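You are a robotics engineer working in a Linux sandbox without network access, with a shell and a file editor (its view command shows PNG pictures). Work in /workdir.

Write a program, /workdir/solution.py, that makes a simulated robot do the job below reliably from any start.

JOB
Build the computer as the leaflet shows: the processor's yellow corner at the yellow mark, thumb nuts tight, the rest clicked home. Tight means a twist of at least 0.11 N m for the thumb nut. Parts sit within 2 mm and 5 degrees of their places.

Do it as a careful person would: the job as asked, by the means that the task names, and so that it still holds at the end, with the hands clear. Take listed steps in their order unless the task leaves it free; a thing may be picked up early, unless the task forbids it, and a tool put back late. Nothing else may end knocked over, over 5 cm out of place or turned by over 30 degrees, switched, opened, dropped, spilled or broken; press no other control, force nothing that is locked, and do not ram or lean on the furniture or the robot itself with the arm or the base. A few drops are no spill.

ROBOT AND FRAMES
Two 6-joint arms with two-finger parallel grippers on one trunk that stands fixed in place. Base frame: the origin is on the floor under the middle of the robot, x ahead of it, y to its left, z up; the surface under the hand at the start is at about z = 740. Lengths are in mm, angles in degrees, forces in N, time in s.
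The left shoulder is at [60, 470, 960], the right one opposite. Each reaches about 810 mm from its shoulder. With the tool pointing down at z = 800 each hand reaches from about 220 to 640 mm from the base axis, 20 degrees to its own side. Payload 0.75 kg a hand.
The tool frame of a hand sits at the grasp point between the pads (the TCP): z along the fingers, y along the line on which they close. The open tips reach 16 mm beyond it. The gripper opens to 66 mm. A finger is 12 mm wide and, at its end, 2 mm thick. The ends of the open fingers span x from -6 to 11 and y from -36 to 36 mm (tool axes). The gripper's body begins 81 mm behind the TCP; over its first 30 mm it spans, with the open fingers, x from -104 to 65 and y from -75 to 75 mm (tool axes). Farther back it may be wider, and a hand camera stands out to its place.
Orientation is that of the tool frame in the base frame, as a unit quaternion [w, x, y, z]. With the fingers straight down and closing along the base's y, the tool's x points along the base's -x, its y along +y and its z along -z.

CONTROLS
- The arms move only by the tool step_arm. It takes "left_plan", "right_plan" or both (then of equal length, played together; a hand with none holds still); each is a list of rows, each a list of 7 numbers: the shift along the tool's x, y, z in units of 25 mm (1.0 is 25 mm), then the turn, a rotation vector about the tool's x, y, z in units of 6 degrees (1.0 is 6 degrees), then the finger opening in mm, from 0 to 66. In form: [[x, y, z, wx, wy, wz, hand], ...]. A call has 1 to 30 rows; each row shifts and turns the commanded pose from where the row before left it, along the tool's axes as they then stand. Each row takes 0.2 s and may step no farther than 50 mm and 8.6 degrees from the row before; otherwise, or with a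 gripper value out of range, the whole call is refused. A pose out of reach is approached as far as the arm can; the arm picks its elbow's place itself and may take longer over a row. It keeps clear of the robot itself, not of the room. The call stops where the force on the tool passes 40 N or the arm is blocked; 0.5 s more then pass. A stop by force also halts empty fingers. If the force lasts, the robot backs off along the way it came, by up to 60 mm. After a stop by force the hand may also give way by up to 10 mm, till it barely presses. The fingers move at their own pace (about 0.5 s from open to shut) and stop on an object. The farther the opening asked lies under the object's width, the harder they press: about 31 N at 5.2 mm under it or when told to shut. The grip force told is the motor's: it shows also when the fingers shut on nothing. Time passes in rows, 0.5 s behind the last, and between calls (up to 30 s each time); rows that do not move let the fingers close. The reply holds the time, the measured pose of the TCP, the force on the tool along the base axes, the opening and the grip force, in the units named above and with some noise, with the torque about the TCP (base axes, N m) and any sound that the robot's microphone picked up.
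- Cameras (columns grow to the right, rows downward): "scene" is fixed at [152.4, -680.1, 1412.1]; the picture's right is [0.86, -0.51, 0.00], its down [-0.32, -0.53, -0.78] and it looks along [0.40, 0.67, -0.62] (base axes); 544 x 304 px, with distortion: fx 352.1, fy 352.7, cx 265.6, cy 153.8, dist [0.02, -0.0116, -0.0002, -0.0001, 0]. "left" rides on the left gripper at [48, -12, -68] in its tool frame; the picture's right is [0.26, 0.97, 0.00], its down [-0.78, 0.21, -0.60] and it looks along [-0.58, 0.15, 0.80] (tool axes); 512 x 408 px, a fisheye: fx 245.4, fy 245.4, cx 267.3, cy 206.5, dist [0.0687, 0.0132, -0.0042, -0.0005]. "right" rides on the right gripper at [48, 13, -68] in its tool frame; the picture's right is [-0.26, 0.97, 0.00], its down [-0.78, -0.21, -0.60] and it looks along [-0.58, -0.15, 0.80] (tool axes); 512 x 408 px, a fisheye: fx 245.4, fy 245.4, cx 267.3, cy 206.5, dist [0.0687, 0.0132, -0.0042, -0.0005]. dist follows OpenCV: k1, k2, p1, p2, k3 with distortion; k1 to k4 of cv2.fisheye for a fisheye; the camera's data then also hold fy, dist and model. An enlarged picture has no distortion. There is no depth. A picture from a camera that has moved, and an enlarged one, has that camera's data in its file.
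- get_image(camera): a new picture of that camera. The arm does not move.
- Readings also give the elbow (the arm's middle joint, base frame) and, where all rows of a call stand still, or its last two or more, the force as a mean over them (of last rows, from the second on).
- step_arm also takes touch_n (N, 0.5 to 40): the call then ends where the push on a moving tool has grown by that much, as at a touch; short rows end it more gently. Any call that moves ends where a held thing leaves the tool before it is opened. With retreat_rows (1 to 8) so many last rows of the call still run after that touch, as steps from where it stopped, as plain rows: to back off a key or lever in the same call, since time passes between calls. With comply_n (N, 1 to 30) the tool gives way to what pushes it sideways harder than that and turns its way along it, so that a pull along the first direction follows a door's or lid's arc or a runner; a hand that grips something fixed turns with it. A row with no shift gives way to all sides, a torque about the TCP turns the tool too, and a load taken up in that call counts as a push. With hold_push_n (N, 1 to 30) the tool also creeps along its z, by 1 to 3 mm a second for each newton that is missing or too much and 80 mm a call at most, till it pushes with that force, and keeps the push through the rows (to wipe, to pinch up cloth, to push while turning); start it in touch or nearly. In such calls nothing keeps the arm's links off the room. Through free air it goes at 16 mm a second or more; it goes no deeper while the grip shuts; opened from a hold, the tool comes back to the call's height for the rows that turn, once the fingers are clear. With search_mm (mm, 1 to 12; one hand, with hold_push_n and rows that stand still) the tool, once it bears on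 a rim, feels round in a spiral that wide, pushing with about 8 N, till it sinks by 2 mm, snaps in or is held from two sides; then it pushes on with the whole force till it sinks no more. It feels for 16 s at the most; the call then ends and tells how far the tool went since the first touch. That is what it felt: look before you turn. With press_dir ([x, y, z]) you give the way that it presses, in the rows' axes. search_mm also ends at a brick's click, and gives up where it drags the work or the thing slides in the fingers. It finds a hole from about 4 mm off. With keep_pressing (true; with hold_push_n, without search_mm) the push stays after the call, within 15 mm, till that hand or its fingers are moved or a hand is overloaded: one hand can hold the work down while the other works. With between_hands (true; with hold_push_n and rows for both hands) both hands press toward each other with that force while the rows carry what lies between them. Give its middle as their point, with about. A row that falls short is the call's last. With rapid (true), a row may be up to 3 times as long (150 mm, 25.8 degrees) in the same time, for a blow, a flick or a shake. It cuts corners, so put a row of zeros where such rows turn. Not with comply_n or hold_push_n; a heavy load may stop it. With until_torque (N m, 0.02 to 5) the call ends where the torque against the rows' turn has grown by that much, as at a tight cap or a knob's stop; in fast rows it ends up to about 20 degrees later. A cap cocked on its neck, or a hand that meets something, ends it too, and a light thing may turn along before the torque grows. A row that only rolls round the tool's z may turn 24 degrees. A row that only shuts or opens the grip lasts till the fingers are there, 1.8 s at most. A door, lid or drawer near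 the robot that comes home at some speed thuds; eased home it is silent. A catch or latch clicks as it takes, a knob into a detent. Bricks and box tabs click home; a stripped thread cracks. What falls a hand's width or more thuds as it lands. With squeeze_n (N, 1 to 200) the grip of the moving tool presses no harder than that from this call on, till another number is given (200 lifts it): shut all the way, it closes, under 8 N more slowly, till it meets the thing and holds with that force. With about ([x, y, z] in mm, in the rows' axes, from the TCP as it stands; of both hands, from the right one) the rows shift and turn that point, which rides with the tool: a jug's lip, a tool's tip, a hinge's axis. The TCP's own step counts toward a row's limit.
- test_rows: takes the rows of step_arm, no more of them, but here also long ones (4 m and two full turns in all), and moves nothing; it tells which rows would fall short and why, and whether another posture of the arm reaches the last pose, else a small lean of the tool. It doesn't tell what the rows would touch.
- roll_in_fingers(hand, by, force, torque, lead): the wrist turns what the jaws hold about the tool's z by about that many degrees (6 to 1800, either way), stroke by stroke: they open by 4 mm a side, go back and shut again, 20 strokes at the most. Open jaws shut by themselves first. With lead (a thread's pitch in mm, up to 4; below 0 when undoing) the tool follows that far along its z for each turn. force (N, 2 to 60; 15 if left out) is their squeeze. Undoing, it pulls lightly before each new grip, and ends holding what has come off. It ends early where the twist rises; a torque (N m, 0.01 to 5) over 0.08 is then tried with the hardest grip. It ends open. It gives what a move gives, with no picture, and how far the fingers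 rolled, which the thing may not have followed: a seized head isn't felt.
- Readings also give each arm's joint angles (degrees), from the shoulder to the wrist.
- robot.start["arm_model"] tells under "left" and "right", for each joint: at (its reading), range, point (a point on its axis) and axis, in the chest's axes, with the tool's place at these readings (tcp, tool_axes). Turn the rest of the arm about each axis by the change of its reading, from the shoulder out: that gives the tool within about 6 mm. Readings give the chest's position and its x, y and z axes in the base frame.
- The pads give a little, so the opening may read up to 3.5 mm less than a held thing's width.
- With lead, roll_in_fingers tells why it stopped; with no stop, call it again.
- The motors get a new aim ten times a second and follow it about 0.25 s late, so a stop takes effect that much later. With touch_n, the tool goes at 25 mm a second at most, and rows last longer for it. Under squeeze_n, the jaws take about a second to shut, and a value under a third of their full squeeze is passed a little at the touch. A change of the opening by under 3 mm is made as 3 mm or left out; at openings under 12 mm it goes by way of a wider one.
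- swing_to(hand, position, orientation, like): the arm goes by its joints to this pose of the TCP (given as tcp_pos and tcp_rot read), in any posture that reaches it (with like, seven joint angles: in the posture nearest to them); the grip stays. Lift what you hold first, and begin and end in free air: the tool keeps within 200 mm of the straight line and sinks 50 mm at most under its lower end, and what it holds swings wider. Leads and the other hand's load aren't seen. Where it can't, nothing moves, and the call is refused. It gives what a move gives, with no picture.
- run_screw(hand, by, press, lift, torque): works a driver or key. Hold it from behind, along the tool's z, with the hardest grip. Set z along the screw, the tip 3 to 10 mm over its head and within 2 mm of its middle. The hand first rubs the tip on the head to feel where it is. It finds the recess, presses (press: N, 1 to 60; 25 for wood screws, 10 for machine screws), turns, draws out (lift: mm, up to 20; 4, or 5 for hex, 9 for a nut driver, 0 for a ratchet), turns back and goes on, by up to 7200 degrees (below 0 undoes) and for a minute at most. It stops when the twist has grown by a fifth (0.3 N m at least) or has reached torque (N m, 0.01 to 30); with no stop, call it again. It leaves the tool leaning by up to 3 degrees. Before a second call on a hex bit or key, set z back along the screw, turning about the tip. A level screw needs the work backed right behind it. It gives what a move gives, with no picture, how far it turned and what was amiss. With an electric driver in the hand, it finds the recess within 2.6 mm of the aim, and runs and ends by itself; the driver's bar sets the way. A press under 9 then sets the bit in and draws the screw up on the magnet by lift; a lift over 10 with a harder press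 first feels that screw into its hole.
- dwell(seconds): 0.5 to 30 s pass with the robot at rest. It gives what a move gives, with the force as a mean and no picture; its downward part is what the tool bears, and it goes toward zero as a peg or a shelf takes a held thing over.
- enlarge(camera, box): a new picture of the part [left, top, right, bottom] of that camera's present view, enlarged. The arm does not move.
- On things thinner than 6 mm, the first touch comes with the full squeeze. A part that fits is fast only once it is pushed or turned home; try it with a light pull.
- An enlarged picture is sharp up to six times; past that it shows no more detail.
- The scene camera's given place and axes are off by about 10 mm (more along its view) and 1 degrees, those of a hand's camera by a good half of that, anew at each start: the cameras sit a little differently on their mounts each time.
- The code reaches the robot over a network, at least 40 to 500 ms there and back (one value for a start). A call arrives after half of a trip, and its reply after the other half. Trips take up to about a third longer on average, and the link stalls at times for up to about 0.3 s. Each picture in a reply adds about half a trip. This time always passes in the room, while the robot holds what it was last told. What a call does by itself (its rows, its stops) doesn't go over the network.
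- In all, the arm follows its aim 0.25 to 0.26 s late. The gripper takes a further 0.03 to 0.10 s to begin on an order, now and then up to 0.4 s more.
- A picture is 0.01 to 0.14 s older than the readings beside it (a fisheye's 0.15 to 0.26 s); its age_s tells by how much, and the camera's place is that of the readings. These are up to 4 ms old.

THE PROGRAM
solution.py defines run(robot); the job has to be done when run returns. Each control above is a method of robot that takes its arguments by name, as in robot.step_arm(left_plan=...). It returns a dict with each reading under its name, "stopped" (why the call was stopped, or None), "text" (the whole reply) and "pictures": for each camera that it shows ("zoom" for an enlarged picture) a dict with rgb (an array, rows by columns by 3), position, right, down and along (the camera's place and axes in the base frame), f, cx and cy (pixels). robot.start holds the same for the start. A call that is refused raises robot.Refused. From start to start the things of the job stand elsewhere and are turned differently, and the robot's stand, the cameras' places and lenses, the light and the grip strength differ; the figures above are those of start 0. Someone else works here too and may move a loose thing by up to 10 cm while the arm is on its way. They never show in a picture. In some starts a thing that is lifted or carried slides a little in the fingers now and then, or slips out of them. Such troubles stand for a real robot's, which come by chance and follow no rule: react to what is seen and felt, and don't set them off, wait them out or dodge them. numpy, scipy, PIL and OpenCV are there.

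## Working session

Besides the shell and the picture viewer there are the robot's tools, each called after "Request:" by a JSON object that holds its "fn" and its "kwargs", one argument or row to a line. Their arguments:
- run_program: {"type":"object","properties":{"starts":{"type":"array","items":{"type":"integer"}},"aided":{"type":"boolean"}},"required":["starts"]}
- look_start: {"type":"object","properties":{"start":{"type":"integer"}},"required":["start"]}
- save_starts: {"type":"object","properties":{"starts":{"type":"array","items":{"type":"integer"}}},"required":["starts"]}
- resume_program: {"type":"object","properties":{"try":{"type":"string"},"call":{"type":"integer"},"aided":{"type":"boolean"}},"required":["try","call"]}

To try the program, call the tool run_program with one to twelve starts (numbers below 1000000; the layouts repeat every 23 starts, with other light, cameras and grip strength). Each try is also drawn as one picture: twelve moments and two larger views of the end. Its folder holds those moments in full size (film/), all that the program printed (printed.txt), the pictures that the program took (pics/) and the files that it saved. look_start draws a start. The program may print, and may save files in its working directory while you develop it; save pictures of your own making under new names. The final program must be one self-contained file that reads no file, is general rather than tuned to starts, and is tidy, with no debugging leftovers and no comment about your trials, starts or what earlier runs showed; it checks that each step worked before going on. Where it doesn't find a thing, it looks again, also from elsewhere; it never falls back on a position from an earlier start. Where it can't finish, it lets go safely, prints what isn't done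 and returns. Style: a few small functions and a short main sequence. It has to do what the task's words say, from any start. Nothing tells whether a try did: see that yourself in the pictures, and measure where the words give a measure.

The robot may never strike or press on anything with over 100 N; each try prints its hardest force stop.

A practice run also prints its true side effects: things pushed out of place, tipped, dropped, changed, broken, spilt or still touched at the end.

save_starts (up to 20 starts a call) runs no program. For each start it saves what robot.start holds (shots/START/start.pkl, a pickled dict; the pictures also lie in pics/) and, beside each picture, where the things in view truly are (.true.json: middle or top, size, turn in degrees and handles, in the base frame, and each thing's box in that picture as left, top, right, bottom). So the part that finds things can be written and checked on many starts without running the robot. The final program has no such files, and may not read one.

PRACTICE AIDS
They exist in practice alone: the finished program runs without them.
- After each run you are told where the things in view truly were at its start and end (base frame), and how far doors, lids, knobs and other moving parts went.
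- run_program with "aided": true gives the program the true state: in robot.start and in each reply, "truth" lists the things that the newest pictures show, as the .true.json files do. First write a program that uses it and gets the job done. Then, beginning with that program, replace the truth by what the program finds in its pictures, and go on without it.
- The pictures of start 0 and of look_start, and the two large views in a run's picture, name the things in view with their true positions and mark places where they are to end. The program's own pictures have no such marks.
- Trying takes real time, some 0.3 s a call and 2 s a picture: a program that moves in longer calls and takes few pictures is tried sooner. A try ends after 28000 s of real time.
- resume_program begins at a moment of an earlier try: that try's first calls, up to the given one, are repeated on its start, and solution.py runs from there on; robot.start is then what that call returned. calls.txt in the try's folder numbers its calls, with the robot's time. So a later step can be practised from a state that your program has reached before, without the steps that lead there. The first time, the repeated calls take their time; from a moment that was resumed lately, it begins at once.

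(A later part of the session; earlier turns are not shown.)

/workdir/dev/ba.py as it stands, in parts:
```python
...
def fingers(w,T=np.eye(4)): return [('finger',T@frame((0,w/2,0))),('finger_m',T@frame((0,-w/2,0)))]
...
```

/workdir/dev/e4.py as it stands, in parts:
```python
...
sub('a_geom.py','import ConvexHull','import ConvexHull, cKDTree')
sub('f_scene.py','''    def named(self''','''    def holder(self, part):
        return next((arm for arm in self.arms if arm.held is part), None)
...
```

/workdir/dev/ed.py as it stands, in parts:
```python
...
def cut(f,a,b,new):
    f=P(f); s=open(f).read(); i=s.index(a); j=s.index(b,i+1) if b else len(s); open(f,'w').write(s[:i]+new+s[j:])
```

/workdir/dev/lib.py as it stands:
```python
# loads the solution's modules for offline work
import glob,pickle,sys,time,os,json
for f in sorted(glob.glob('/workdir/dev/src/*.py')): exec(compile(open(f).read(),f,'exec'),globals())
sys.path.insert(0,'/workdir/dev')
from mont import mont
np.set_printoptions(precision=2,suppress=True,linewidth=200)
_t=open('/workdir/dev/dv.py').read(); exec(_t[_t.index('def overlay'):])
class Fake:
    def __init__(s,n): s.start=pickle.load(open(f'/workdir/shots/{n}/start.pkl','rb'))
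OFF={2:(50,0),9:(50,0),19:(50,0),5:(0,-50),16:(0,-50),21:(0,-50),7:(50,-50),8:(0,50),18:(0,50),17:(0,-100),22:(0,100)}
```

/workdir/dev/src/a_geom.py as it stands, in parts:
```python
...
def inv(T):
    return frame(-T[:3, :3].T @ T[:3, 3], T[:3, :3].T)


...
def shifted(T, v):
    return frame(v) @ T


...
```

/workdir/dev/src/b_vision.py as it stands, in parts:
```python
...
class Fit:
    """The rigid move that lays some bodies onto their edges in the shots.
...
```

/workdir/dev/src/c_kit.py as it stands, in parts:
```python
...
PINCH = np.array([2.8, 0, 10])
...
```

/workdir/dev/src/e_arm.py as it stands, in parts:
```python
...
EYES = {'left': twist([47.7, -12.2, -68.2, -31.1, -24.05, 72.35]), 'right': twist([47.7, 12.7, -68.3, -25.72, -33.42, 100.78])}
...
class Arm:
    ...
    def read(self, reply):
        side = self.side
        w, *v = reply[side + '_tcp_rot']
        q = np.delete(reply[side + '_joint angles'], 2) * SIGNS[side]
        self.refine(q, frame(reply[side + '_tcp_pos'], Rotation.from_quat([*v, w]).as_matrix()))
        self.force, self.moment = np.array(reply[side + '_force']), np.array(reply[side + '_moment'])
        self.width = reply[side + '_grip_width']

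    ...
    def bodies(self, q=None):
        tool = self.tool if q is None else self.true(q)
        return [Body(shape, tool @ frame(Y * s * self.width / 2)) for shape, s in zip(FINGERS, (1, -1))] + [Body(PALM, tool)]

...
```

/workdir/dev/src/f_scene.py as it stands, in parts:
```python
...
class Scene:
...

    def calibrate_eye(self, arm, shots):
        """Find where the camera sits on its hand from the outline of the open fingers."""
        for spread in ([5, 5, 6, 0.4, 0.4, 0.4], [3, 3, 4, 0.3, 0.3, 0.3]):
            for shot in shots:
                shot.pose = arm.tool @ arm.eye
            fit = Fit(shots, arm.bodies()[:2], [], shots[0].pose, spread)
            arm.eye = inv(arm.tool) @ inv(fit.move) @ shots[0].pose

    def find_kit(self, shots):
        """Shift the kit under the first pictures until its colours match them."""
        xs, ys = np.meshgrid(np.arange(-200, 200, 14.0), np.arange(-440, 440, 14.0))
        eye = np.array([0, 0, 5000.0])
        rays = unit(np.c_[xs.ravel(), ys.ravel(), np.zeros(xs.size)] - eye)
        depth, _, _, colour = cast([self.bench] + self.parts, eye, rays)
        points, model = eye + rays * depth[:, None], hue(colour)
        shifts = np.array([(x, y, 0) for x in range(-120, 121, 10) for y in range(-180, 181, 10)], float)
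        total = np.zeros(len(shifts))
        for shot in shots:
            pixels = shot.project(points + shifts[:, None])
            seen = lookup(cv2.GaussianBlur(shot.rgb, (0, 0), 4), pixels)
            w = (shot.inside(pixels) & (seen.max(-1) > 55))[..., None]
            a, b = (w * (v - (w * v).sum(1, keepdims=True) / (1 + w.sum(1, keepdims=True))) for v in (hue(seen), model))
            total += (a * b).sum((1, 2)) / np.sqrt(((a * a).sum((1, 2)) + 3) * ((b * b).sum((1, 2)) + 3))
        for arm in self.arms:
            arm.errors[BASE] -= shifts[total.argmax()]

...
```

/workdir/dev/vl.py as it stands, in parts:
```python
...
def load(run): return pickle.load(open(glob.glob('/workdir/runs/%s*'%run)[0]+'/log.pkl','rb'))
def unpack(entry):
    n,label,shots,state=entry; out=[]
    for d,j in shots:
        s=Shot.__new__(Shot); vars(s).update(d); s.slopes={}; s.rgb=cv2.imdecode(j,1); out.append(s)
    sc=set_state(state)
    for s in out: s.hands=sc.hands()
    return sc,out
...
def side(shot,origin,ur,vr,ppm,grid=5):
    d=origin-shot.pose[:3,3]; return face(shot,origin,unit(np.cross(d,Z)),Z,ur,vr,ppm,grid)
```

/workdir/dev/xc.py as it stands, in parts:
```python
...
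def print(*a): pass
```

```bash
cd /workdir/dev; cat src/g_plan.py; sed -n 95,248p src/c_kit.py
```

```text
# ---------------------------------------------------------------- planning

TIP_SKIN, ROOT_SKIN, PALM_SKIN = Shape(FINGER[:1]).skin(4), Shape(FINGER[1:]).skin(10), PALM.skin(12)
FIXTURES = Shape(BENCH.solids[4:]).skin(6)
BALL = unit([(x, y, z) for x in (-1, 0, 1) for y in (-1, 0, 1) for z in (-1, 0, 1) if x or y or z])


def hand_skin(arm, opening):
    """Points on a hand in the tool frame, and the room that each of them wants."""
    fingers = [(skin + Y * opening / 2) * [1, s, 1] for skin in (TIP_SKIN, ROOT_SKIN) for s in (1, -1)]
    camera = apply(EYES[arm.side], 10.5 * BALL - 11 * Z)
    points = np.vstack(fingers + [camera, PALM_SKIN])
    return points, np.interp(points[:, 2], [-100, -60, 0], [5, 3.5, 0])


def room(scene, arm, tool, opening, moved=None):
    """The room that a hand has to spare at a pose, with some parts put at other poses."""
    points, wanted = hand_skin(arm, opening)
    points, moved = apply(tool, points), moved or {}
    spare = [(body.distance(points) - wanted).min() for body in (scene.bench, scene.leaflet)]
    for part in scene.parts:
        if part.seen or part in moved:
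            free = (Body(part.shape, moved.get(part, part.pose)).distance(points) - wanted).min()
            spare.append(max(free, 0.1 + free / 60) if part.rolls and part not in moved else free)
    return min(spare)


def headroom(scene, arm, tool):
    """The room round a hand and its load on the way somewhere."""
    points = hand_skin(arm, arm.width)[0][::3]
    if arm.held:
        points = np.vstack([points, apply(inv(arm.grasp.pose), arm.held.kind.skin)])
    points = apply(tool, points)
    bodies = [scene.bench, scene.leaflet] + [p for p in scene.parts if p.seen and p is not arm.held]
    return min(body.distance(points).min() for body in bodies)


def gape(grasp):
    """How far to open the fingers round a part."""
    return min(OPEN, grasp.width + 11)


def reach_cost(arm, tools, spare=0):
    """What it costs to work at one or many poses: infinite out of reach, more near the joints' limits or leaning."""
    margin = np.minimum(arm.margin(tools), arm.margin(shifted(tools, 25 * Z)) + 2)
    lean = np.arccos(np.clip(-tools[..., 2, 2], -1, 1))
    cost = 3 * np.exp((spare - np.maximum(margin, 0)) / 2.5) + 0.25 * lean * (1 + lean ** 2) + arm.dread(tools)
    return np.where(margin > 0, cost, np.inf)


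def room_cost(scene, arm, part, pose, grasp):
    spare = np.inf
    for lift, opening in ((0, gape(grasp)), (14, gape(grasp)), (0, grasp.width + 1)):
        moved = {part: pose if opening > grasp.width + 1 else shifted(pose, -999 * Z)}
        spare = min(spare, room(scene, arm, shifted(pose @ grasp.pose, lift * Z), opening, moved))
        if spare <= 0:
            return np.inf
    return 2 * np.exp(-spare)


def elbow_room(scene, arm, q, other_q=None, links=slice(None)):
    """The room between an arm, or some of its links, and the other arm."""
    other = scene.other(arm)
    balls = other.balls(other.q if other_q is None else other_q)
    return (np.linalg.norm(arm.balls(q)[:, None] - balls, axis=2) - RADII - RADII[:, None])[links].min()


def travel(scene, arm, goal, shoo=True):
    """Carry a hand to a pose, high enough to clear everything."""
    start, wanted = arm.tool, 24 + (0.2 * arm.held.shape.radius if arm.held else 0)
    for height in np.arange(min(start[2, 3], goal[2, 3]), 330, 15):
        high = [shifted(T, Z * max(0, height - T[2, 3])) for T in (start, goal)]
        ends = arm.solve(high[0], arm.q), arm.solve(high[1])
        count = int(max(np.abs(ends[1] - ends[0]).max() / 7, np.linalg.norm(gap(*high)[:3]) / 30)) + 2
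        across = list(np.linspace(*ends, count))
        if all(headroom(scene, arm, arm.true(q)) > wanted and arm.clearance(forward(arm.side, q)) > 10 for q in across):
            break
    down = [arm.solve(between(high[1], goal, s), ends[1]) for s in np.linspace(0, 1, int((high[1] - goal)[2, 3] / 15) + 2)]
    if shoo and min(elbow_room(scene, arm, q) for q in across + down) < 25:
        park(scene, scene.other(arm))
    if high[0][2, 3] > start[2, 3] + 1:
        arm.follow(arm.line(start, high[0], 15)[:-2])
    arm.regain()
    if min(abs(q[4]) for q in across) < 12:
        for q in across[4::5] + across[-1:]:
            arm.swing(q + arm.slack(q).mean(0))
        across = []
    arm.follow(across + down)


def park(scene, arm):
    travel(scene, arm, arm.berth, shoo=False)


def viewpoint(arm, point, azimuth, tilt, roll, distance):
    """The tool pose from which a hand's camera sees a point just past the fingers."""
    R = aimed(azimuth, tilt, roll) @ rot(18 * Y)
    return frame(point - distance * aimed(azimuth, tilt)[:, 2] - R @ arm.eye[:3, 3], R)


def visible(scene, camera, points, other, q, without):
    """The share of some points that a camera can see past the other arm, at these joint angles, and the parts."""
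    rays, far = unit(points - camera), np.linalg.norm(points - camera, axis=1)
    bodies = other.bodies(q) + [scene.bench, scene.leaflet] + [p for p in scene.parts if p.seen and p not in without]
    balls = other.balls(q)[LINKS_ONLY] - camera
    along = np.clip(rays @ balls.T, 0, far[:, None])
    hidden = ((balls ** 2).sum(1) - 2 * along * (rays @ balls.T) + along ** 2 < RADII[LINKS_ONLY] ** 2).any(1)
    return np.mean((cast(bodies, camera, rays)[0] > far - 1) & ~hidden)


def vantage(scene, arm, part, pose, dislike, trip=()):
    """The cost and pose of a hand's best view of a part at a pose, clear of the other arm's joint angles in `trip`."""
    points, point = apply(pose, part.kind.skin[::max(1, len(part.kind.skin) // 60)]), apply(pose, part.shape.middle)
    other, options = scene.other(arm), []
    for azimuth, tilt, roll, distance in product(range(-180, 180, 15), (12, 25, 38, 50, 60), (0, 180), (170, 220, 280, 340)):
        tool = viewpoint(arm, point, azimuth, tilt, roll, distance + part.shape.radius / 2)
        if arm.margin(tool) > 4:
            q = arm.solve(tool)
            options.append((distance / 400 + dislike(azimuth, tilt) + np.abs(q - arm.q).max() / 400 + arm.dread(tool), tool, q))
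    best = np.inf, None
    for cost, tool, q in sorted(options, key=lambda option: option[0]):
        if cost < best[0] and all(elbow_room(scene, arm, q, at) > 35 for at in trip) and headroom(scene, arm, tool) > 28:
            cost += 3 * (1 - visible(scene, (tool @ arm.eye)[:3, 3], points, other, trip[0] if trip else other.q, [part]))
            best = min(best, (cost, tool), key=lambda option: option[0])
    return best


def approach(scene, part, dislike):
    """Take the free hand that can see a part best to where it does."""
    busy = [arm.q for arm in scene.arms if arm.held]
    views = [(*vantage(scene, arm, part, part.pose, dislike, busy), arm) for arm in scene.arms if not arm.held]
    _, tool, arm = min(views, key=lambda view: view[0])
    if tool is None:
        raise Trouble('no camera gets a view of the %s' % part.kind.name)
    arm.opening = OPEN
    travel(scene, arm, tool)
    return arm


def watch(scene, arm, part, pose, grasp):
    """Take a free hand to where it sees a part well at a pose, out of the way of the other hand's trip there."""
    other, ends = scene.other(arm), (pose @ grasp.pose, part.pose @ grasp.pose)
    trip = [*(other.solve(T) for T in ends), *np.linspace(*(other.solve(shifted(T, 60 * Z)) for T in ends), 5)]
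    closing, steep = heading(ends[0][:3, 1]), 48 if part.shape.radius < 120 else 38

    def dislike(azimuth, tilt):
        aside = np.sin(np.radians(azimuth - closing)) ** 2
        return (0.5 * aside + 2 * aside ** 2) * (0.3 if part.kind.turns is ANY_TURN else 1) + abs(tilt - steep) / 40

    _, post = vantage(scene, arm, part, pose, dislike, trip)
    if post is not None:
        arm.opening = OPEN
        travel(scene, arm, post)
        scene.track_build(arm, 2)
        scene.look(arm, apply(pose, part.shape.middle), part.shape.radius + 25, host=scene.parts[0])


class Rooms:
    """What the lack of room round a part costs for each grasp, worked out only once."""

    def __init__(self, scene, part):
        self.scene, self.part, self.known = scene, part, {}

    def __call__(self, a, pose, grasp):
        key = a, ((pose @ grasp.pose).round(1) + 0.0).tobytes()
            self.known[key] = room_cost(self.scene, self.scene.arms[a], self.part, pose, grasp)


def cheapest(tables, extra, limit=15):
    """The least cost in each of some tables, and its index; `extra` adds to an index's cost, and is slow to ask."""
    rows, asked = np.array(tables).reshape(len(tables), -1), set()
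    while True:
        fresh = set(rows.argmin(1)[rows.min(1) < limit]) - asked
        if not fresh:
            return np.where(rows.min(1) < limit, rows.min(1), np.inf), np.array(np.unravel_index(rows.argmin(1), np.shape(tables[0]))).T
        for k in fresh:
            rows[:, k] += extra(*np.unravel_index(k, np.shape(tables[0])))
        asked |= fresh


class Stop:
    """The ways to hold a part at a pose, with their costs for either hand; a part that is held now has just one."""

    def __init__(self, scene, part, grips, pose=None, force=0):
        holder = scene.holder(part) if pose is None else None
        self.part, self.pose, self.rooms = part, part.pose if pose is None else pose, not holder and Rooms(scene, part)
        if holder:
            self.grips, self.costs = Grips([holder.grasp]), np.where([[arm is holder] for arm in scene.arms], 0, np.inf)
        else:
            self.grips, self.costs = grips, grips.costs + [reach_cost(arm, self.pose @ grips.tools, force / 10) for arm in scene.arms]

    def room(self, a, g):
        return self.rooms and self.rooms(a, self.pose, self.grips.grasps[g])

    def full_costs(self):
        """The costs with those for room, which take long to work out."""
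        return np.array([[cost + self.room(a, g) if cost < 6 else np.inf for g, cost in enumerate(row)]
                         for a, row in enumerate(self.costs)])


class Carry:
    """The best hand and grasp for taking a part from a stop to a pose, or to one that is like it."""

    def __init__(self, scene, start, goal, force=0, limit=15):
        kind, grips, rooms = start.part.kind, start.grips, Rooms(scene, start.part)
        ends = kind.alike(goal)
        costs = np.array([[reach_cost(arm, end @ grips.tools, force / 10) for end in ends] for arm in scene.arms])
        costs += start.costs[:, None] + np.abs(wrap(np.array(kind.turns)))[:, None] / 900
        (self.cost,), ((a, e, g),) = cheapest(
            [costs], lambda a, e, g: start.room(a, g) + (start.room(a, g) < limit and rooms(a, ends[e], grips.grasps[g])), limit)
        self.arm, self.grasp, self.end = scene.arms[a], grips.grasps[g], ends[e]


def free_spots(scene, part):
    """Some poses in which a part can rest on the near side of the mat, with room round it."""
    kind, rng = part.kind, np.random.default_rng(0)
    points = np.vstack([FIXTURES] + [apply(other.pose, other.kind.skin) for other in scene.parts if other.seen and other is not part])
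    points = points[(points[:, 0] < 20) & (points[:, 2] < 45)]
    spots = [frame((x, y, 0), rot(Z * turn)) @ kind.rest for x, y, turn in rng.uniform((-165, -240, 0), (-85, 280, 360), (1500, 3))]
    feet = kind.hull[apply(kind.rest, kind.hull)[:, 2] < 2]
    return [spot for spot in spots if apply(spot, feet)[:, 0].min() > -172
            and kind.shape.distance(apply(inv(spot), points), 8).min() > 6][:300]


def plan_relay(scene, part, goal, force, limit):
    """The first of two carries by way of a free spot on the mat, if they cost less than the limit."""
    usual, spots, start = part.kind.usual, free_spots(scene, part), Stop(scene, part, part.kind.every)
    legs = (start.grips, start.full_costs()), (usual, np.min([Stop(scene, part, usual, end).costs for end in part.kind.alike(goal)], 0))
    rough = [sum(np.min(costs + [reach_cost(arm, spot @ grips.tools) for arm in scene.arms]) for grips, costs in legs) for spot in spots]
    best = None
    for k in np.argsort(rough)[:25]:
        if rough[k] > limit - (1.5 if best else 0):
            break
        second = Carry(scene, Stop(scene, part, usual, spots[k]), goal, force, limit)
        first = Carry(scene, start, spots[k], 0, limit - second.cost) if second.cost < limit else second
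        if first.cost + second.cost < limit:
            limit, best = first.cost + second.cost, first
    return best


MEETINGS = np.array([frame(at, aimed(*turn)) for at in ((280, 0, 140), (340, 0, 170))
                     for turn in product(range(0, 360, 20), range(10, 90, 15), range(0, 360, 20))])
STAND_OFF = 110


def hands_room(*hands):
    """The room between two hands on one part, each given with its grasp, while either of them draws back."""
    spare = 30
    for (arm, grasp), (other, held) in permutations(hands):
        points, wanted = hand_skin(arm, gape(grasp))
        tree = cKDTree(apply(held.pose, np.vstack([hand_skin(other, width)[0] for width in (held.width, gape(held))])))
        for distance in (0, 20, 45, 75):
            if spare > -3:
                apart, _ = tree.query(apply(backed(grasp.pose, distance), points), distance_upper_bound=35)
                spare = min(spare, (apart - 2.4 * wanted - 4).min())
    return spare


def plan_meeting(scene, giver, held, grasp):
    """The cost and the giver's pose of the best place in the air for the other hand to take a part over."""
    arms = giver, scene.other(giver)
    tools = shifted(MEETINGS, (arms[0].shoulder + arms[1].shoulder) * [0.5, 0.5, 0])
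    tools = tools[giver.margin(tools) > 5]
    poses = tools, tools @ inv(held.pose) @ grasp.pose
    costs = sum(reach_cost(arm, T, 4) + reach_cost(arm, backed(T, STAND_OFF)) / 4 for arm, T in zip(arms, poses))
    for k in np.argsort(costs)[:min(8, np.sum(costs < 8))]:
        joints = [arm.solve(T[k]) for arm, T in zip(arms, poses)]
        ways = [np.linspace(arm.solve(arm.berth), arm.solve(backed(T[k], STAND_OFF)), 6) for arm, T in zip(arms, poses)]
        if all(elbow_room(scene, arm, q, other_q, LINKS_ONLY) > 10 and min(elbow_room(scene, arm, at, other_q) for at in way) > 0
               for arm, q, other_q, way in zip(arms, joints, joints[::-1], ways)):
            return costs[k], tools[k]
    return np.inf, None


def plan_hand_over(scene, part, goal, force):
    """The hand that takes up a part, its grasp, the other hand's grasp and their meeting, if there are such."""
    usual, start = part.kind.usual, Stop(scene, part, part.kind.every)
    then = np.min([Stop(scene, part, usual, end, force).full_costs() for end in part.kind.alike(goal)[:4]], 0)
    costs = start.full_costs()[:, :, None] + np.minimum(then, 6 + usual.costs)[::-1, None]
    order = np.argsort(costs - 0.6 * np.random.default_rng().gumbel(size=costs.shape), None)[:600]
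    least, best = 20, None
    for a, g, h in zip(*np.unravel_index(order, costs.shape)):
        giver, held, grasp = scene.arms[a], start.grips.grasps[g], usual.grasps[h]
        spare = hands_room((giver, held), (scene.other(giver), grasp)) if costs[a, g, h] + 1 < least else 0
        cost = costs[a, g, h] + 2 * np.exp(-spare / 4)
        if spare > 0 and cost + 1 < least:
            more, meeting = plan_meeting(scene, giver, held, grasp)
            if cost + more < least:
                least, best = cost + more, (giver, held, grasp, meeting)
    say('hand-over plan', least)
    return best

class Grasp:
    """A way to hold a part: the tool's pose in the part's frame, the width held, and how much to shun it."""

    def __init__(self, pose, width, cost=0.0):
        self.pose, self.width, self.cost, self.meant = pose, width, cost, pose

    def square(self):
        """Let the pads lie flat on the part, as they were meant to."""
        axis, pinch = self.meant[:3, 1], apply(self.pose, PINCH)
        pose = turned(self.pose, np.degrees(np.cross(self.pose[:3, 1], axis)), pinch)
        self.pose = shifted(pose, axis * (axis @ (apply(self.meant, PINCH) - pinch)))


def pinches(point, axis, width, way=-Z, tilts=range(-65, 66, 5), cost=0.0):
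    """Grasps that close along `axis` and reach as deep as `point` along `way`, tilted about that axis."""
    found = []
    for tilt in tilts:
        along = rot(np.multiply(axis, tilt)) @ way
        middle = point - 5 * way * (np.cos(np.radians(tilt)) + abs(np.sin(np.radians(tilt))))
        for across in (axis, -axis):
            R = np.array([np.cross(across, along), across, along]).T
            found.append(Grasp(frame(middle - R @ PINCH, R), width, cost))
    return found


def slid(point, along, offsets, price, *how, cost=0.0, **more):
    """The same pinches at several offsets along a line, at a price for each mm."""
    return [g for d in offsets for g in pinches(np.array(point) + d * along, *how, cost=cost + price * abs(d), **more)]


def round_pinches(point, width, tilts=range(-90, 91, 10), cost=0.0):
    return [g for turn in range(0, 180, 15) for g in pinches(np.array(point), rot(Z * turn) @ Y, width, -Z, tilts, cost)]


def box_pinches(middle, size, shares=(0,)):
    """Pinches across the narrow sides of a box from all round, at some shares of its length."""
    axes = np.eye(3)
    return [g for (a, b, c), sign in product(permutations(range(3)), (1, -1)) if size[a] < 55
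            for g in slid(middle + sign * axes[b] * (min(12, size[b] - 1) - size[b] / 2), axes[c], np.multiply(shares, size[c]),
                          0.01, axes[a], size[a], way=sign * axes[b], tilts=range(-45, 46, 15), cost=0.8)]


class Grips:
    """A choice of grasps, with the tool's pose and the price of each."""

    def __init__(self, grasps):
        self.grasps, self.tools, self.costs = grasps, np.array([g.pose for g in grasps]), np.array([g.cost for g in grasps])


class Kind:
    """A kind of part: its shape, where the kit keeps it, how it can be held, and the turns that leave it alike.

    `rest` is how it may be put down on the mat, if at all; the `odd` grasps serve when it has fallen over.
    The `outline` stands in for a shape whose fine pattern would mislead a first rough fit.
    """

    def __init__(self, name, shape, homes, grasps, turns=(0,), rest=None, odd=(), weight=0.3, outline=None):
        self.name, self.shape, self.homes, self.turns, self.rest, self.weight = name, shape, homes, turns, rest, weight
        self.usual, self.every, self.outline = Grips(grasps), Grips([*grasps, *odd]), outline or shape
        self.top = shape.high[(shape.low[:, :2] <= 1.5).all(1) & (shape.high[:, :2] >= -1.5).all(1), 2].max()
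        self.palette, *self.dots = self.outline.dots(400)
        self.hull = shape.skin(shape.radius / 3)
        self.skin = shape.skin(max(5, shape.radius / 8))

    def alike(self, pose):
        return np.array([pose @ frame(R=rot(Z * turn)) for turn in self.turns])


ANY_TURN, UPRIGHT, LYING = range(0, 360, 15), frame(), frame((-20, 0, 5.3), rot(84 * Y))
KINDS = {kind.name: kind for kind in (
    Kind('plate', PLATE, [(0, 0, 0)], round_pinches((-29.8, -110.6, 15), 27.8, range(-40, 41, 20))
         + [g for y in (-93, -127) for g in slid((95.5, y, 19), X, range(-30, 31, 15), 0, Y, 15.6, tilts=range(-50, 51, 10))]),
    Kind('motherboard', BOARD, [(50, 290, 12)], slid((12, 88.1, 8), X, (0, -10), 0.02, Y, 23.8), weight=2.5),
    Kind('processor', PROCESSOR, [(-115, 210, 10)],
         [g for a, b in ((X, Y), (Y, X)) for g in slid((0, 0, 0.5), a, (0, -4, 4), 0.1, b, 38)],
         rest=UPRIGHT, odd=box_pinches((0, 0, 2), (38, 38, 4))),
    Kind('cooler', COOLER, [(-115, 330, 0)], slid((0, 0, 18), Y, (0, -10, 10, -20, 20), 0.05, X, 52.2),
         (0, 180), UPRIGHT, box_pinches((0, 0, 20.6), (52.2, 78.4, 22.4), (0, -0.4, 0.4))),
    Kind('thumb nut', NUT, [(-120, y, 0) for y in (135, 83, 31, -21)], round_pinches((0, 0, 30.5), 17.5),
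         ANY_TURN, LYING, round_pinches((0, 0, 14), 10.6, range(40, 321, 20), 0.8)),
    Kind('fan', FAN, [(-120, -90, 0)], [g for a, b in ((X, Y), (Y, X)) for g in slid((0, 0, 5.5), a, (0, -7, 7), 0.05, b, 50)],
         (0, 90, 180, 270), UPRIGHT, box_pinches((0, 0, 7.6), (50, 50, 15.2), (0, -0.25, 0.25))),
    Kind('heat sink', SINK, [(-135, -185, 0)], slid((0, 0, 6), Y, (0, -12, 12, -24, 24), 0.03, X, 22),
         (0, 180), UPRIGHT, box_pinches((0, 0, 7), (22, 72, 14), (0, -0.35, 0.35)),
         outline=Shape([block(0, 0, 22, 72, 0, 14, (105, 65, 150), side=PURPLE)])),
    Kind('memory stick', MEMORY, [(90, -195, 2), (90, -240, 2)],
         [g for z in (19, 24) for g in slid((0, 0, z), X, range(-45, 46, 15), 0.04, Y, 7.1, cost=z / 30 - 0.6)],
         odd=box_pinches((0, 0, 18), (132, 7.4, 36), (0, -0.2, 0.2, -0.4, 0.4))),
    Kind('sound card', SOUND, [(-85, -315, 2)], slid((0, -5, 36), Y, range(-30, 31, 15), 0.03, X, 11.8),
         odd=box_pinches((0, -3, 31.5), (11.8, 100, 51), (-0.3, 0.3, -0.42))),
    Kind('graphics card', GRAPHICS, [(-20, -315, 2)], slid((0, 0, 48), Y, range(-45, 46, 15), 0.03, X, 16),
         odd=box_pinches((0, -3, 38), (16, 162, 65), (0, -0.3, 0.3))),
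    Kind('power button', BUTTON, [(-140, -290, 0)], round_pinches((0, 0, 18), 24),
         ANY_TURN, UPRIGHT, round_pinches((0, 0, 8), 18, range(100, 261, 20), 0.8)),
    Kind('drive', DRIVE, [(110, -300, 0), (110, -360, 0)], slid((0, 0, 78), X, (0, -15, 15), 0.03, Y, 6.9),
         odd=box_pinches((0, 0, 50), (69.6, 6.9, 100), (0, -0.3, 0.3))))}


class Part(Body):
    """A part; `seen` tells that its place is roughly known, `sure` that it can serve as a landmark."""

    def __init__(self, kind, home):
        super().__init__(kind.shape, frame(home))
        self.kind, self.seen, self.sure, self.fitted = kind, True, True, kind.name == 'plate'
        self.home, self.rested, self.clicked = self.pose, self.pose, False

    @property
    def middle(self):
        return apply(self.pose, self.shape.middle)

    @property
    def rolls(self):
        """Whether it is a nut on its side, which rolls out of a finger's way."""
        return self.kind.rest is LYING and self.pose[2, 2] < 0.5

    def level(self):
        """Roll a round part that lies on its side till its y is level, as its grasps need that."""
        axis = self.pose[:3, 2]
        if self.kind.turns is ANY_TURN and abs(axis[2]) < 0.9:
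            y = unit(np.cross(Z, axis))
            self.pose = frame(self.pose[:3, 3], np.array([np.cross(y, axis), y, axis]).T)

    def like(self, goal):
        """Of the poses that are like the goal, the one nearest to the part's."""
        turn = rotvec(inv(goal) @ self.pose)[2]
        if self.kind.turns is not ANY_TURN:
            turn = min(self.kind.turns, key=lambda option: abs(wrap(option - turn)))
        return goal @ frame(R=rot(Z * turn))


class Seat:
    """A place on a host for a kind of part.

    Its guides begin `entry` mm higher, and hold the part from `inside` mm on; `force` is the most that clicks it home.
    """

    def __init__(self, name, host, at, entry, inside, force=0):
        self.name, self.host, self.at, self.entry, self.inside, self.force = name, host, frame(at), entry, inside, force


STEPS = (
    Seat('motherboard', 'plate', (45.2, 39.7, 18.5), 10.5, 3.5),
    *[Seat('thumb nut', 'plate', (x, y, 25), 4.3, 1.5) for x, y in ((-44.9, -50.2), (135.1, 129.8))],
    Seat('processor', 'motherboard', (42, 12, 4), 3, 4),
    Seat('cooler', 'motherboard', (42, 12, 8), 10.5, 4),
    *[Seat('thumb nut', 'motherboard', (42, y, 21.2), 4.3, 1.5) for y in (-40, 64)],
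    Seat('heat sink', 'motherboard', (-16, 25, 4), 3, 3.5, 26),
    Seat('fan', 'cooler', (0, 0, 32), 4, 3.5, 26),
    *[Seat('memory stick', 'motherboard', (30, y, 4), 5, 3.2, 26) for y in (-65.9, -87.9)],
    Seat('sound card', 'motherboard', (-88, 46.4, 4), 5, 3.2, 26),
    Seat('graphics card', 'motherboard', (-52, 16, 4), 5, 3.2, 26),
    Seat('power button', 'plate', (-29.8, -110.6, 12), 16, 10, 20),
    *[Seat('drive', 'plate', (95.5, y, 10), 22, 16, 26) for y in (-93, -127)])
```

```bash
cd /workdir/dev; cat vl.py ed.py build.py; ls /workdir/runs | tail -30; df -h /workdir | tail -1
```

```text
exec(open('/workdir/dev/lib.py').read()); exec(open('/workdir/dev/h.py').read())
def load(run): return pickle.load(open(glob.glob('/workdir/runs/%s*'%run)[0]+'/log.pkl','rb'))
def unpack(entry):
    n,label,shots,state=entry; out=[]
    for d,j in shots:
        s=Shot.__new__(Shot); vars(s).update(d); s.slopes={}; s.rgb=cv2.imdecode(j,1); out.append(s)
    sc=set_state(state)
    for s in out: s.hands=sc.hands()
    return sc,out
def face(shot,origin,u,v,ur,vr,ppm,grid=5):
    a=np.arange(*ur,1/ppm); b=np.arange(*vr,1/ppm)[::-1]
    P=origin+a[None,:,None]*u+b[:,None,None]*v
    im=cv2.remap(shot.rgb[:,:,::-1].copy(),shot.project(P).astype(np.float32),None,cv2.INTER_CUBIC)
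    im=(255*(im/255.)**.65).astype(np.uint8)
    for x in np.arange(np.ceil(ur[0]/grid)*grid,ur[1],grid):
        c=int(round((x-ur[0])*ppm)); im[::6,min(c,im.shape[1]-1)]=(0,255,255); cv2.putText(im,'%g'%x,(c-8,11),0,.38,(255,255,255),1,cv2.LINE_AA)
    for y in np.arange(np.ceil(vr[0]/grid)*grid,vr[1],grid):
        r=len(b)-1-int(round((y-vr[0])*ppm)); im[r,::6]=(0,255,255); cv2.putText(im,'%g'%y,(0,r+4),0,.38,(255,255,255),1,cv2.LINE_AA)
    return im
def side(shot,origin,ur,vr,ppm,grid=5):
    d=origin-shot.pose[:3,3]; return face(shot,origin,unit(np.cross(d,Z)),Z,ur,vr,ppm,grid)
import os
def P(f): return '/workdir/dev/src/'+f if os.path.exists('/workdir/dev/src/'+f) else '/workdir/dev/'+f
def sub(f,a,b,n=1):
    f=P(f); s=open(f).read(); assert a in s,(f,a[:80]); open(f,'w').write(s.replace(a,b,n))
def cut(f,a,b,new):
    f=P(f); s=open(f).read(); i=s.index(a); j=s.index(b,i+1) if b else len(s); open(f,'w').write(s[:i]+new+s[j:])
# python build.py experiment.py [run-folder checkpoint]
import sys,glob,pickle,base64,zlib
src=''.join(open(f).read() for f in sorted(glob.glob('/workdir/dev/src/*.py')))
res=None
if len(sys.argv)>2:
    d=glob.glob('/workdir/runs/%s*'%sys.argv[2])[0]; ck=pickle.load(open(d+'/ck.pkl','rb'))[sys.argv[3]]
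    res=base64.b64encode(zlib.compress(pickle.dumps(ck))); print('resume',d.split('/')[-1],'call',ck[0])
open('/workdir/solution.py','w').write(src+open('/workdir/dev/h.py').read()+'RESUME=%r\n'%res+open('/workdir/dev/xc.py').read()+open(sys.argv[1]).read())
042_start166
042_start168
042_start169
042_start171
042_start175
042_start178
042_start181
042_start183
043_start1
043_start3
043_start4
044_start165
044_start169
044_start23
045_start207
045_start211
045_start213
045_start216
045_start218
045_start219
045_start220
045_start222
045_start223
045_start225
045_start226
045_start228
046_start225
046_start41
046_start64
046_start87
/dev/vda        252G  8.6G   73G  11% /
```

```bash
cd /workdir/dev; cp -r src src_bak_046; cat > e101.py <<'EOF'
from ed import *
cut('f_scene.py','    def calibrate_eye','    def find_kit','''    def calibrate_eye(self, arm, shots):
        """Find where the camera sits on its hand from the outline of the open fingers."""
        options, usual = [], EYES[arm.side]
        for nearer in (0, -0.08, 0.08):
            camera = arm.tool @ shifted(usual, nearer * (PINCH - usual[:3, 3]))
            for spread in ([5, 5, 6, 0.4, 0.4, 0.4], [3, 3, 4, 0.3, 0.3, 0.3]):
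                for shot in shots:
                    shot.pose = camera
                fit = Fit(shots, arm.bodies()[:2], [], camera, spread)
                camera = inv(fit.move) @ camera
            options.append((fit.score, inv(arm.tool) @ camera))
        say('eye', [(round(score, 3), (eye - usual)[:3, 3].round(1)) for score, eye in options])
        arm.eye = max(options, key=lambda option: option[0])[1]

''')
EOF
python e101.py; cat lib.py | head -20; cat h.py; cat > t80.py <<'EOF'
import sys
ARG=sys.argv[:]; __name__='x'
exec(open('/workdir/dev/vl.py').read())
def say(*a): 
    if a[0]=='eye': OUT.append(a[1])
for d in sorted(glob.glob('/workdir/runs/%s*'%ARG[1])):
    L=load(d.split('/')[-1]); 
    es=[e for e in L if e[1] in('begin','survey')][:10]
    if len(es)<10: continue
    for a in (0,1):
        mine=[es[a]]+es[2+4*a:6+4*a]; OUT=[]; allshots=[]
        for e in mine:
            sc,shots=unpack(e); allshots+=shots
        arm=sc.arms[a]; used=arm.eye
        t=time.time(); sc.calibrate_eye(arm,allshots[1:]); t=time.time()-t; e1=arm.eye
        sc.calibrate_eye(arm,allshots[:1]); e2=arm.eye
        ref=(e1-EYES[arm.side])[:3,3]
        f=lambda o:' '.join('%.2f:%.1f'%(s,np.linalg.norm(v-ref)) for s,v in o)
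        print(d[-3:],arm.side[0],ref.round(1),'survey',f(OUT[0]),'| start',f(OUT[1]),'| used %.1f'%np.linalg.norm((used-e1)[:3,3]),'t %.1f'%t)
EOF
python t80.py 045
```

```text
# loads the solution's modules for offline work
import glob,pickle,sys,time,os,json
for f in sorted(glob.glob('/workdir/dev/src/*.py')): exec(compile(open(f).read(),f,'exec'),globals())
sys.path.insert(0,'/workdir/dev')
from mont import mont
np.set_printoptions(precision=2,suppress=True,linewidth=200)
_t=open('/workdir/dev/dv.py').read(); exec(_t[_t.index('def overlay'):])
class Fake:
    def __init__(s,n): s.start=pickle.load(open(f'/workdir/shots/{n}/start.pkl','rb'))
OFF={2:(50,0),9:(50,0),19:(50,0),5:(0,-50),16:(0,-50),21:(0,-50),7:(50,-50),8:(0,50),18:(0,50),17:(0,-100),22:(0,100)}


# ======== development harness
import pickle, base64, traceback, time, zlib
np.set_printoptions(precision=2,suppress=True,linewidth=200)
class Counted:
    def __init__(s, robot, n): s._r=robot; s.n=n; s.start=robot.start; s.Refused=robot.Refused; s.last=robot.start; s.t=0; s.truth={}
    def __getattr__(s,k):
        f=getattr(s._r,k)
        def g(**a):
            if k!='test_rows': s.n+=1
            if time.time()-T0>WALL: raise RuntimeError('wall limit')
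            r=f(**a)
            if 'time_s' in r: s.last=r; s.t=r['time_s']
            extra=[l for l in r['text'].split('\n') if l.strip() and not l.startswith(('left_','right_','time_s','chest','left joints allow','right joints allow','stops so far'))]
            if extra and k not in ('get_image','enlarge'): SAY.append('   #%d %s: '%(s.n,k)+' | '.join(extra)[:260])
            if 'truth' in r: s.truth=r['truth']
            return r
        return g
def get_state(scene):
    ix={id(p):i for i,p in enumerate(scene.parts)}
    arms=[dict({k:v for k,v in vars(a).items() if k not in ('robot','held','grasp','sample')},sample=dict(a.sample,rgb=np.zeros(a.sample['rgb'].shape[:2]+(0,))),held=ix.get(id(a.held)),grasp=dict(vars(a.grasp)) if a.grasp else None) for a in scene.arms]
    parts=[{k:v for k,v in vars(p).items() if k not in ('shape','kind')} for p in scene.parts]
    rest={k:v for k,v in vars(scene).items() if k not in ('robot','arms','parts','bench','leaflet')}
    return pickle.dumps((arms,parts,rest))
def set_state(blob,robot=None):
    arms,parts,rest=pickle.loads(blob)
    scene=Scene.__new__(Scene); scene.robot=robot; vars(scene).update(rest)
    scene.bench, scene.leaflet = Body(BENCH, frame()), Body(LEAFLET, frame())
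    scene.parts=[Part(kind, home) for kind in KINDS.values() for home in kind.homes]
    for p,d in zip(scene.parts,parts): vars(p).update(d)
    scene.arms=[]
    for d in arms:
        a=Arm.__new__(Arm); a.meeting=False; a.mishaps=[]; vars(a).update(d); a.robot=robot
        a.held=None if d['held'] is None else scene.parts[d['held']]
        if d['grasp']: a.grasp=Grasp.__new__(Grasp); vars(a.grasp).update(d['grasp'])
        scene.arms.append(a)
    return scene
LOG=[]; CK={}; G={}
def snap(label,shots=()):
    sc=G['scene']
    LOG.append((sc.robot.n,label,[({k:v for k,v in vars(s).items() if k not in ('slopes','rgb','hands')},cv2.imencode('.jpg',s.rgb,[1,96])[1]) for s in shots],get_state(sc)))
SAY=[]
def say(*a):
    r=G['scene'].robot; SAY.append(' '.join(map(str,['[%d %.0fs]'%(r.n,r.t),*[round(float(x),2) if isinstance(x,(float,np.floating)) else x for x in a]])))
def checkpoint(name):
    sc=G['scene']
    sc.arms[0].call('dwell',seconds=0.5)
    CK[name]=(sc.robot.n,get_state(sc)); say('checkpoint',name)
import builtins
def run(robot):
    try:
        if RESUME:
            n,blob=pickle.loads(zlib.decompress(base64.b64decode(RESUME)))
            r=Counted(robot,n); G['scene']=set_state(blob,r)
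        else:
            r=Counted(robot,0); G['scene']=Scene(r)
        experiment(G['scene'])
    except Exception: SAY.append(traceback.format_exc(limit=-6)); builtins.print(traceback.format_exc(limit=-1)[-200:])
    finally:
        say('end'); open('say.txt','w').write('\n'.join(SAY)+'\n'); pickle.dump(LOG,open('log.pkl','wb')); pickle.dump(CK,open('ck.pkl','wb'))
207 l [-6.5 -0.4 -4.3] survey 0.91:0.1 0.91:0.1 0.91:0.1 | start 0.96:0.2 0.97:0.2 0.96:0.2 | used 0.2 t 2.9
207 r [-2.1 -1.9  7.9] survey 0.96:0.1 0.96:0.1 0.96:0.1 | start 0.91:0.4 0.92:0.5 0.91:0.5 | used 0.5 t 2.8
211 l [-3.9 -1.  -3.9] survey 0.96:0.0 0.96:0.0 0.96:0.0 | start 0.94:0.1 0.94:0.2 0.94:0.1 | used 0.2 t 2.8
211 r [ 2.  -8.  -3.4] survey 0.94:0.0 0.94:0.0 0.94:0.0 | start 0.86:13.4 0.87:0.3 0.86:13.4 | used 13.3 t 2.8
213 l [-0.1 -7.7 -1. ] survey 0.95:0.1 0.95:0.1 0.95:0.1 | start 0.96:0.2 0.96:0.2 0.96:0.2 | used 0.2 t 2.8
213 r [-2.7  2.7 -5.5] survey 0.98:0.1 0.98:0.1 0.98:0.1 | start 0.91:0.2 0.90:0.2 0.91:0.2 | used 0.2 t 2.8
216 l [-11.8   3.7   9.9] survey 0.94:0.1 0.94:0.0 0.94:0.0 | start 0.94:0.1 0.94:0.1 0.94:0.1 | used 0.1 t 2.9
216 r [-2.5  2.9  0.2] survey 0.96:0.0 0.96:0.0 0.96:0.0 | start 0.91:0.2 0.93:0.2 0.92:0.2 | used 0.3 t 2.8
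218 l [-4.6 -0.5 -3.3] survey 0.94:0.1 0.94:0.1 0.94:0.1 | start 0.96:0.1 0.95:0.1 0.95:0.1 | used 0.1 t 2.8
218 r [-3.1  4.6  2.7] survey 0.97:0.1 0.97:0.1 0.97:0.1 | start 0.86:0.4 0.86:0.4 0.88:0.4 | used 0.4 t 2.9
219 l [ 2.8  7.3 -6.5] survey 0.95:0.0 0.95:0.0 0.95:0.0 | start 0.97:0.1 0.97:0.1 0.97:0.1 | used 0.1 t 2.9
219 r [12.1 -1.2 -8.6] survey 0.92:0.0 0.92:0.0 0.92:0.0 | start 0.91:0.6 0.91:0.6 0.89:0.7 | used 0.6 t 2.7
220 l [-5.5  7.3 -2.5] survey 0.94:0.0 0.94:0.0 0.94:0.0 | start 0.88:0.2 0.88:0.2 0.88:0.2 | used 0.3 t 2.7
220 r [-2.  -4.2  4.7] survey 0.94:0.0 0.93:0.0 0.94:0.0 | start 0.89:0.2 0.89:0.2 0.89:0.2 | used 0.2 t 2.7
222 l [-4.1  2.5 -2.7] survey 0.95:0.0 0.95:0.0 0.95:0.0 | start 0.96:0.2 0.96:0.2 0.96:0.1 | used 0.2 t 2.8
222 r [-5.1  3.2  1. ] survey 0.98:0.1 0.98:0.1 0.98:0.1 | start 0.85:0.2 0.85:0.2 0.85:0.2 | used 0.2 t 2.8
223 l [ 4.1 -2.8 -1.5] survey 0.95:0.0 0.95:0.0 0.95:0.0 | start 0.93:0.5 0.93:0.5 0.93:0.5 | used 0.5 t 2.7
223 r [ 0.7 -6.1 -1.2] survey 0.91:0.0 0.92:0.0 0.91:0.0 | start 0.90:1.0 0.90:1.0 0.90:1.0 | used 1.0 t 2.8
225 l [-4.4 -0.8 -7.1] survey 0.93:0.1 0.93:0.1 0.93:0.1 | start 0.97:0.2 0.97:0.2 0.98:0.2 | used 0.1 t 2.8
225 r [-7.9 -6.6  2.8] survey 0.94:0.0 0.95:0.0 0.94:0.0 | start 0.88:0.4 0.88:0.4 0.88:0.4 | used 0.4 t 2.7
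226 l [11.1  3.6 -4.3] survey 0.96:0.1 0.96:0.1 0.96:0.1 | start 0.93:0.2 0.91:0.2 0.93:0.3 | used 0.2 t 2.8
226 r [ 2.9 -0.3  1.6] survey 0.96:0.0 0.96:0.0 0.96:0.0 | start 0.90:0.5 0.89:0.6 0.90:0.5 | used 0.5 t 2.8
228 l [-2.8 -1.6  5.1] survey 0.96:0.1 0.96:0.1 0.96:0.1 | start 0.99:0.1 1.00:0.1 1.00:0.1 | used 0.2 t 2.8
228 r [-8.2 -0.6  9.2] survey 0.94:0.1 0.94:0.0 0.94:0.1 | start 0.91:0.4 0.93:0.3 0.90:0.4 | used 0.4 t 2.9
```

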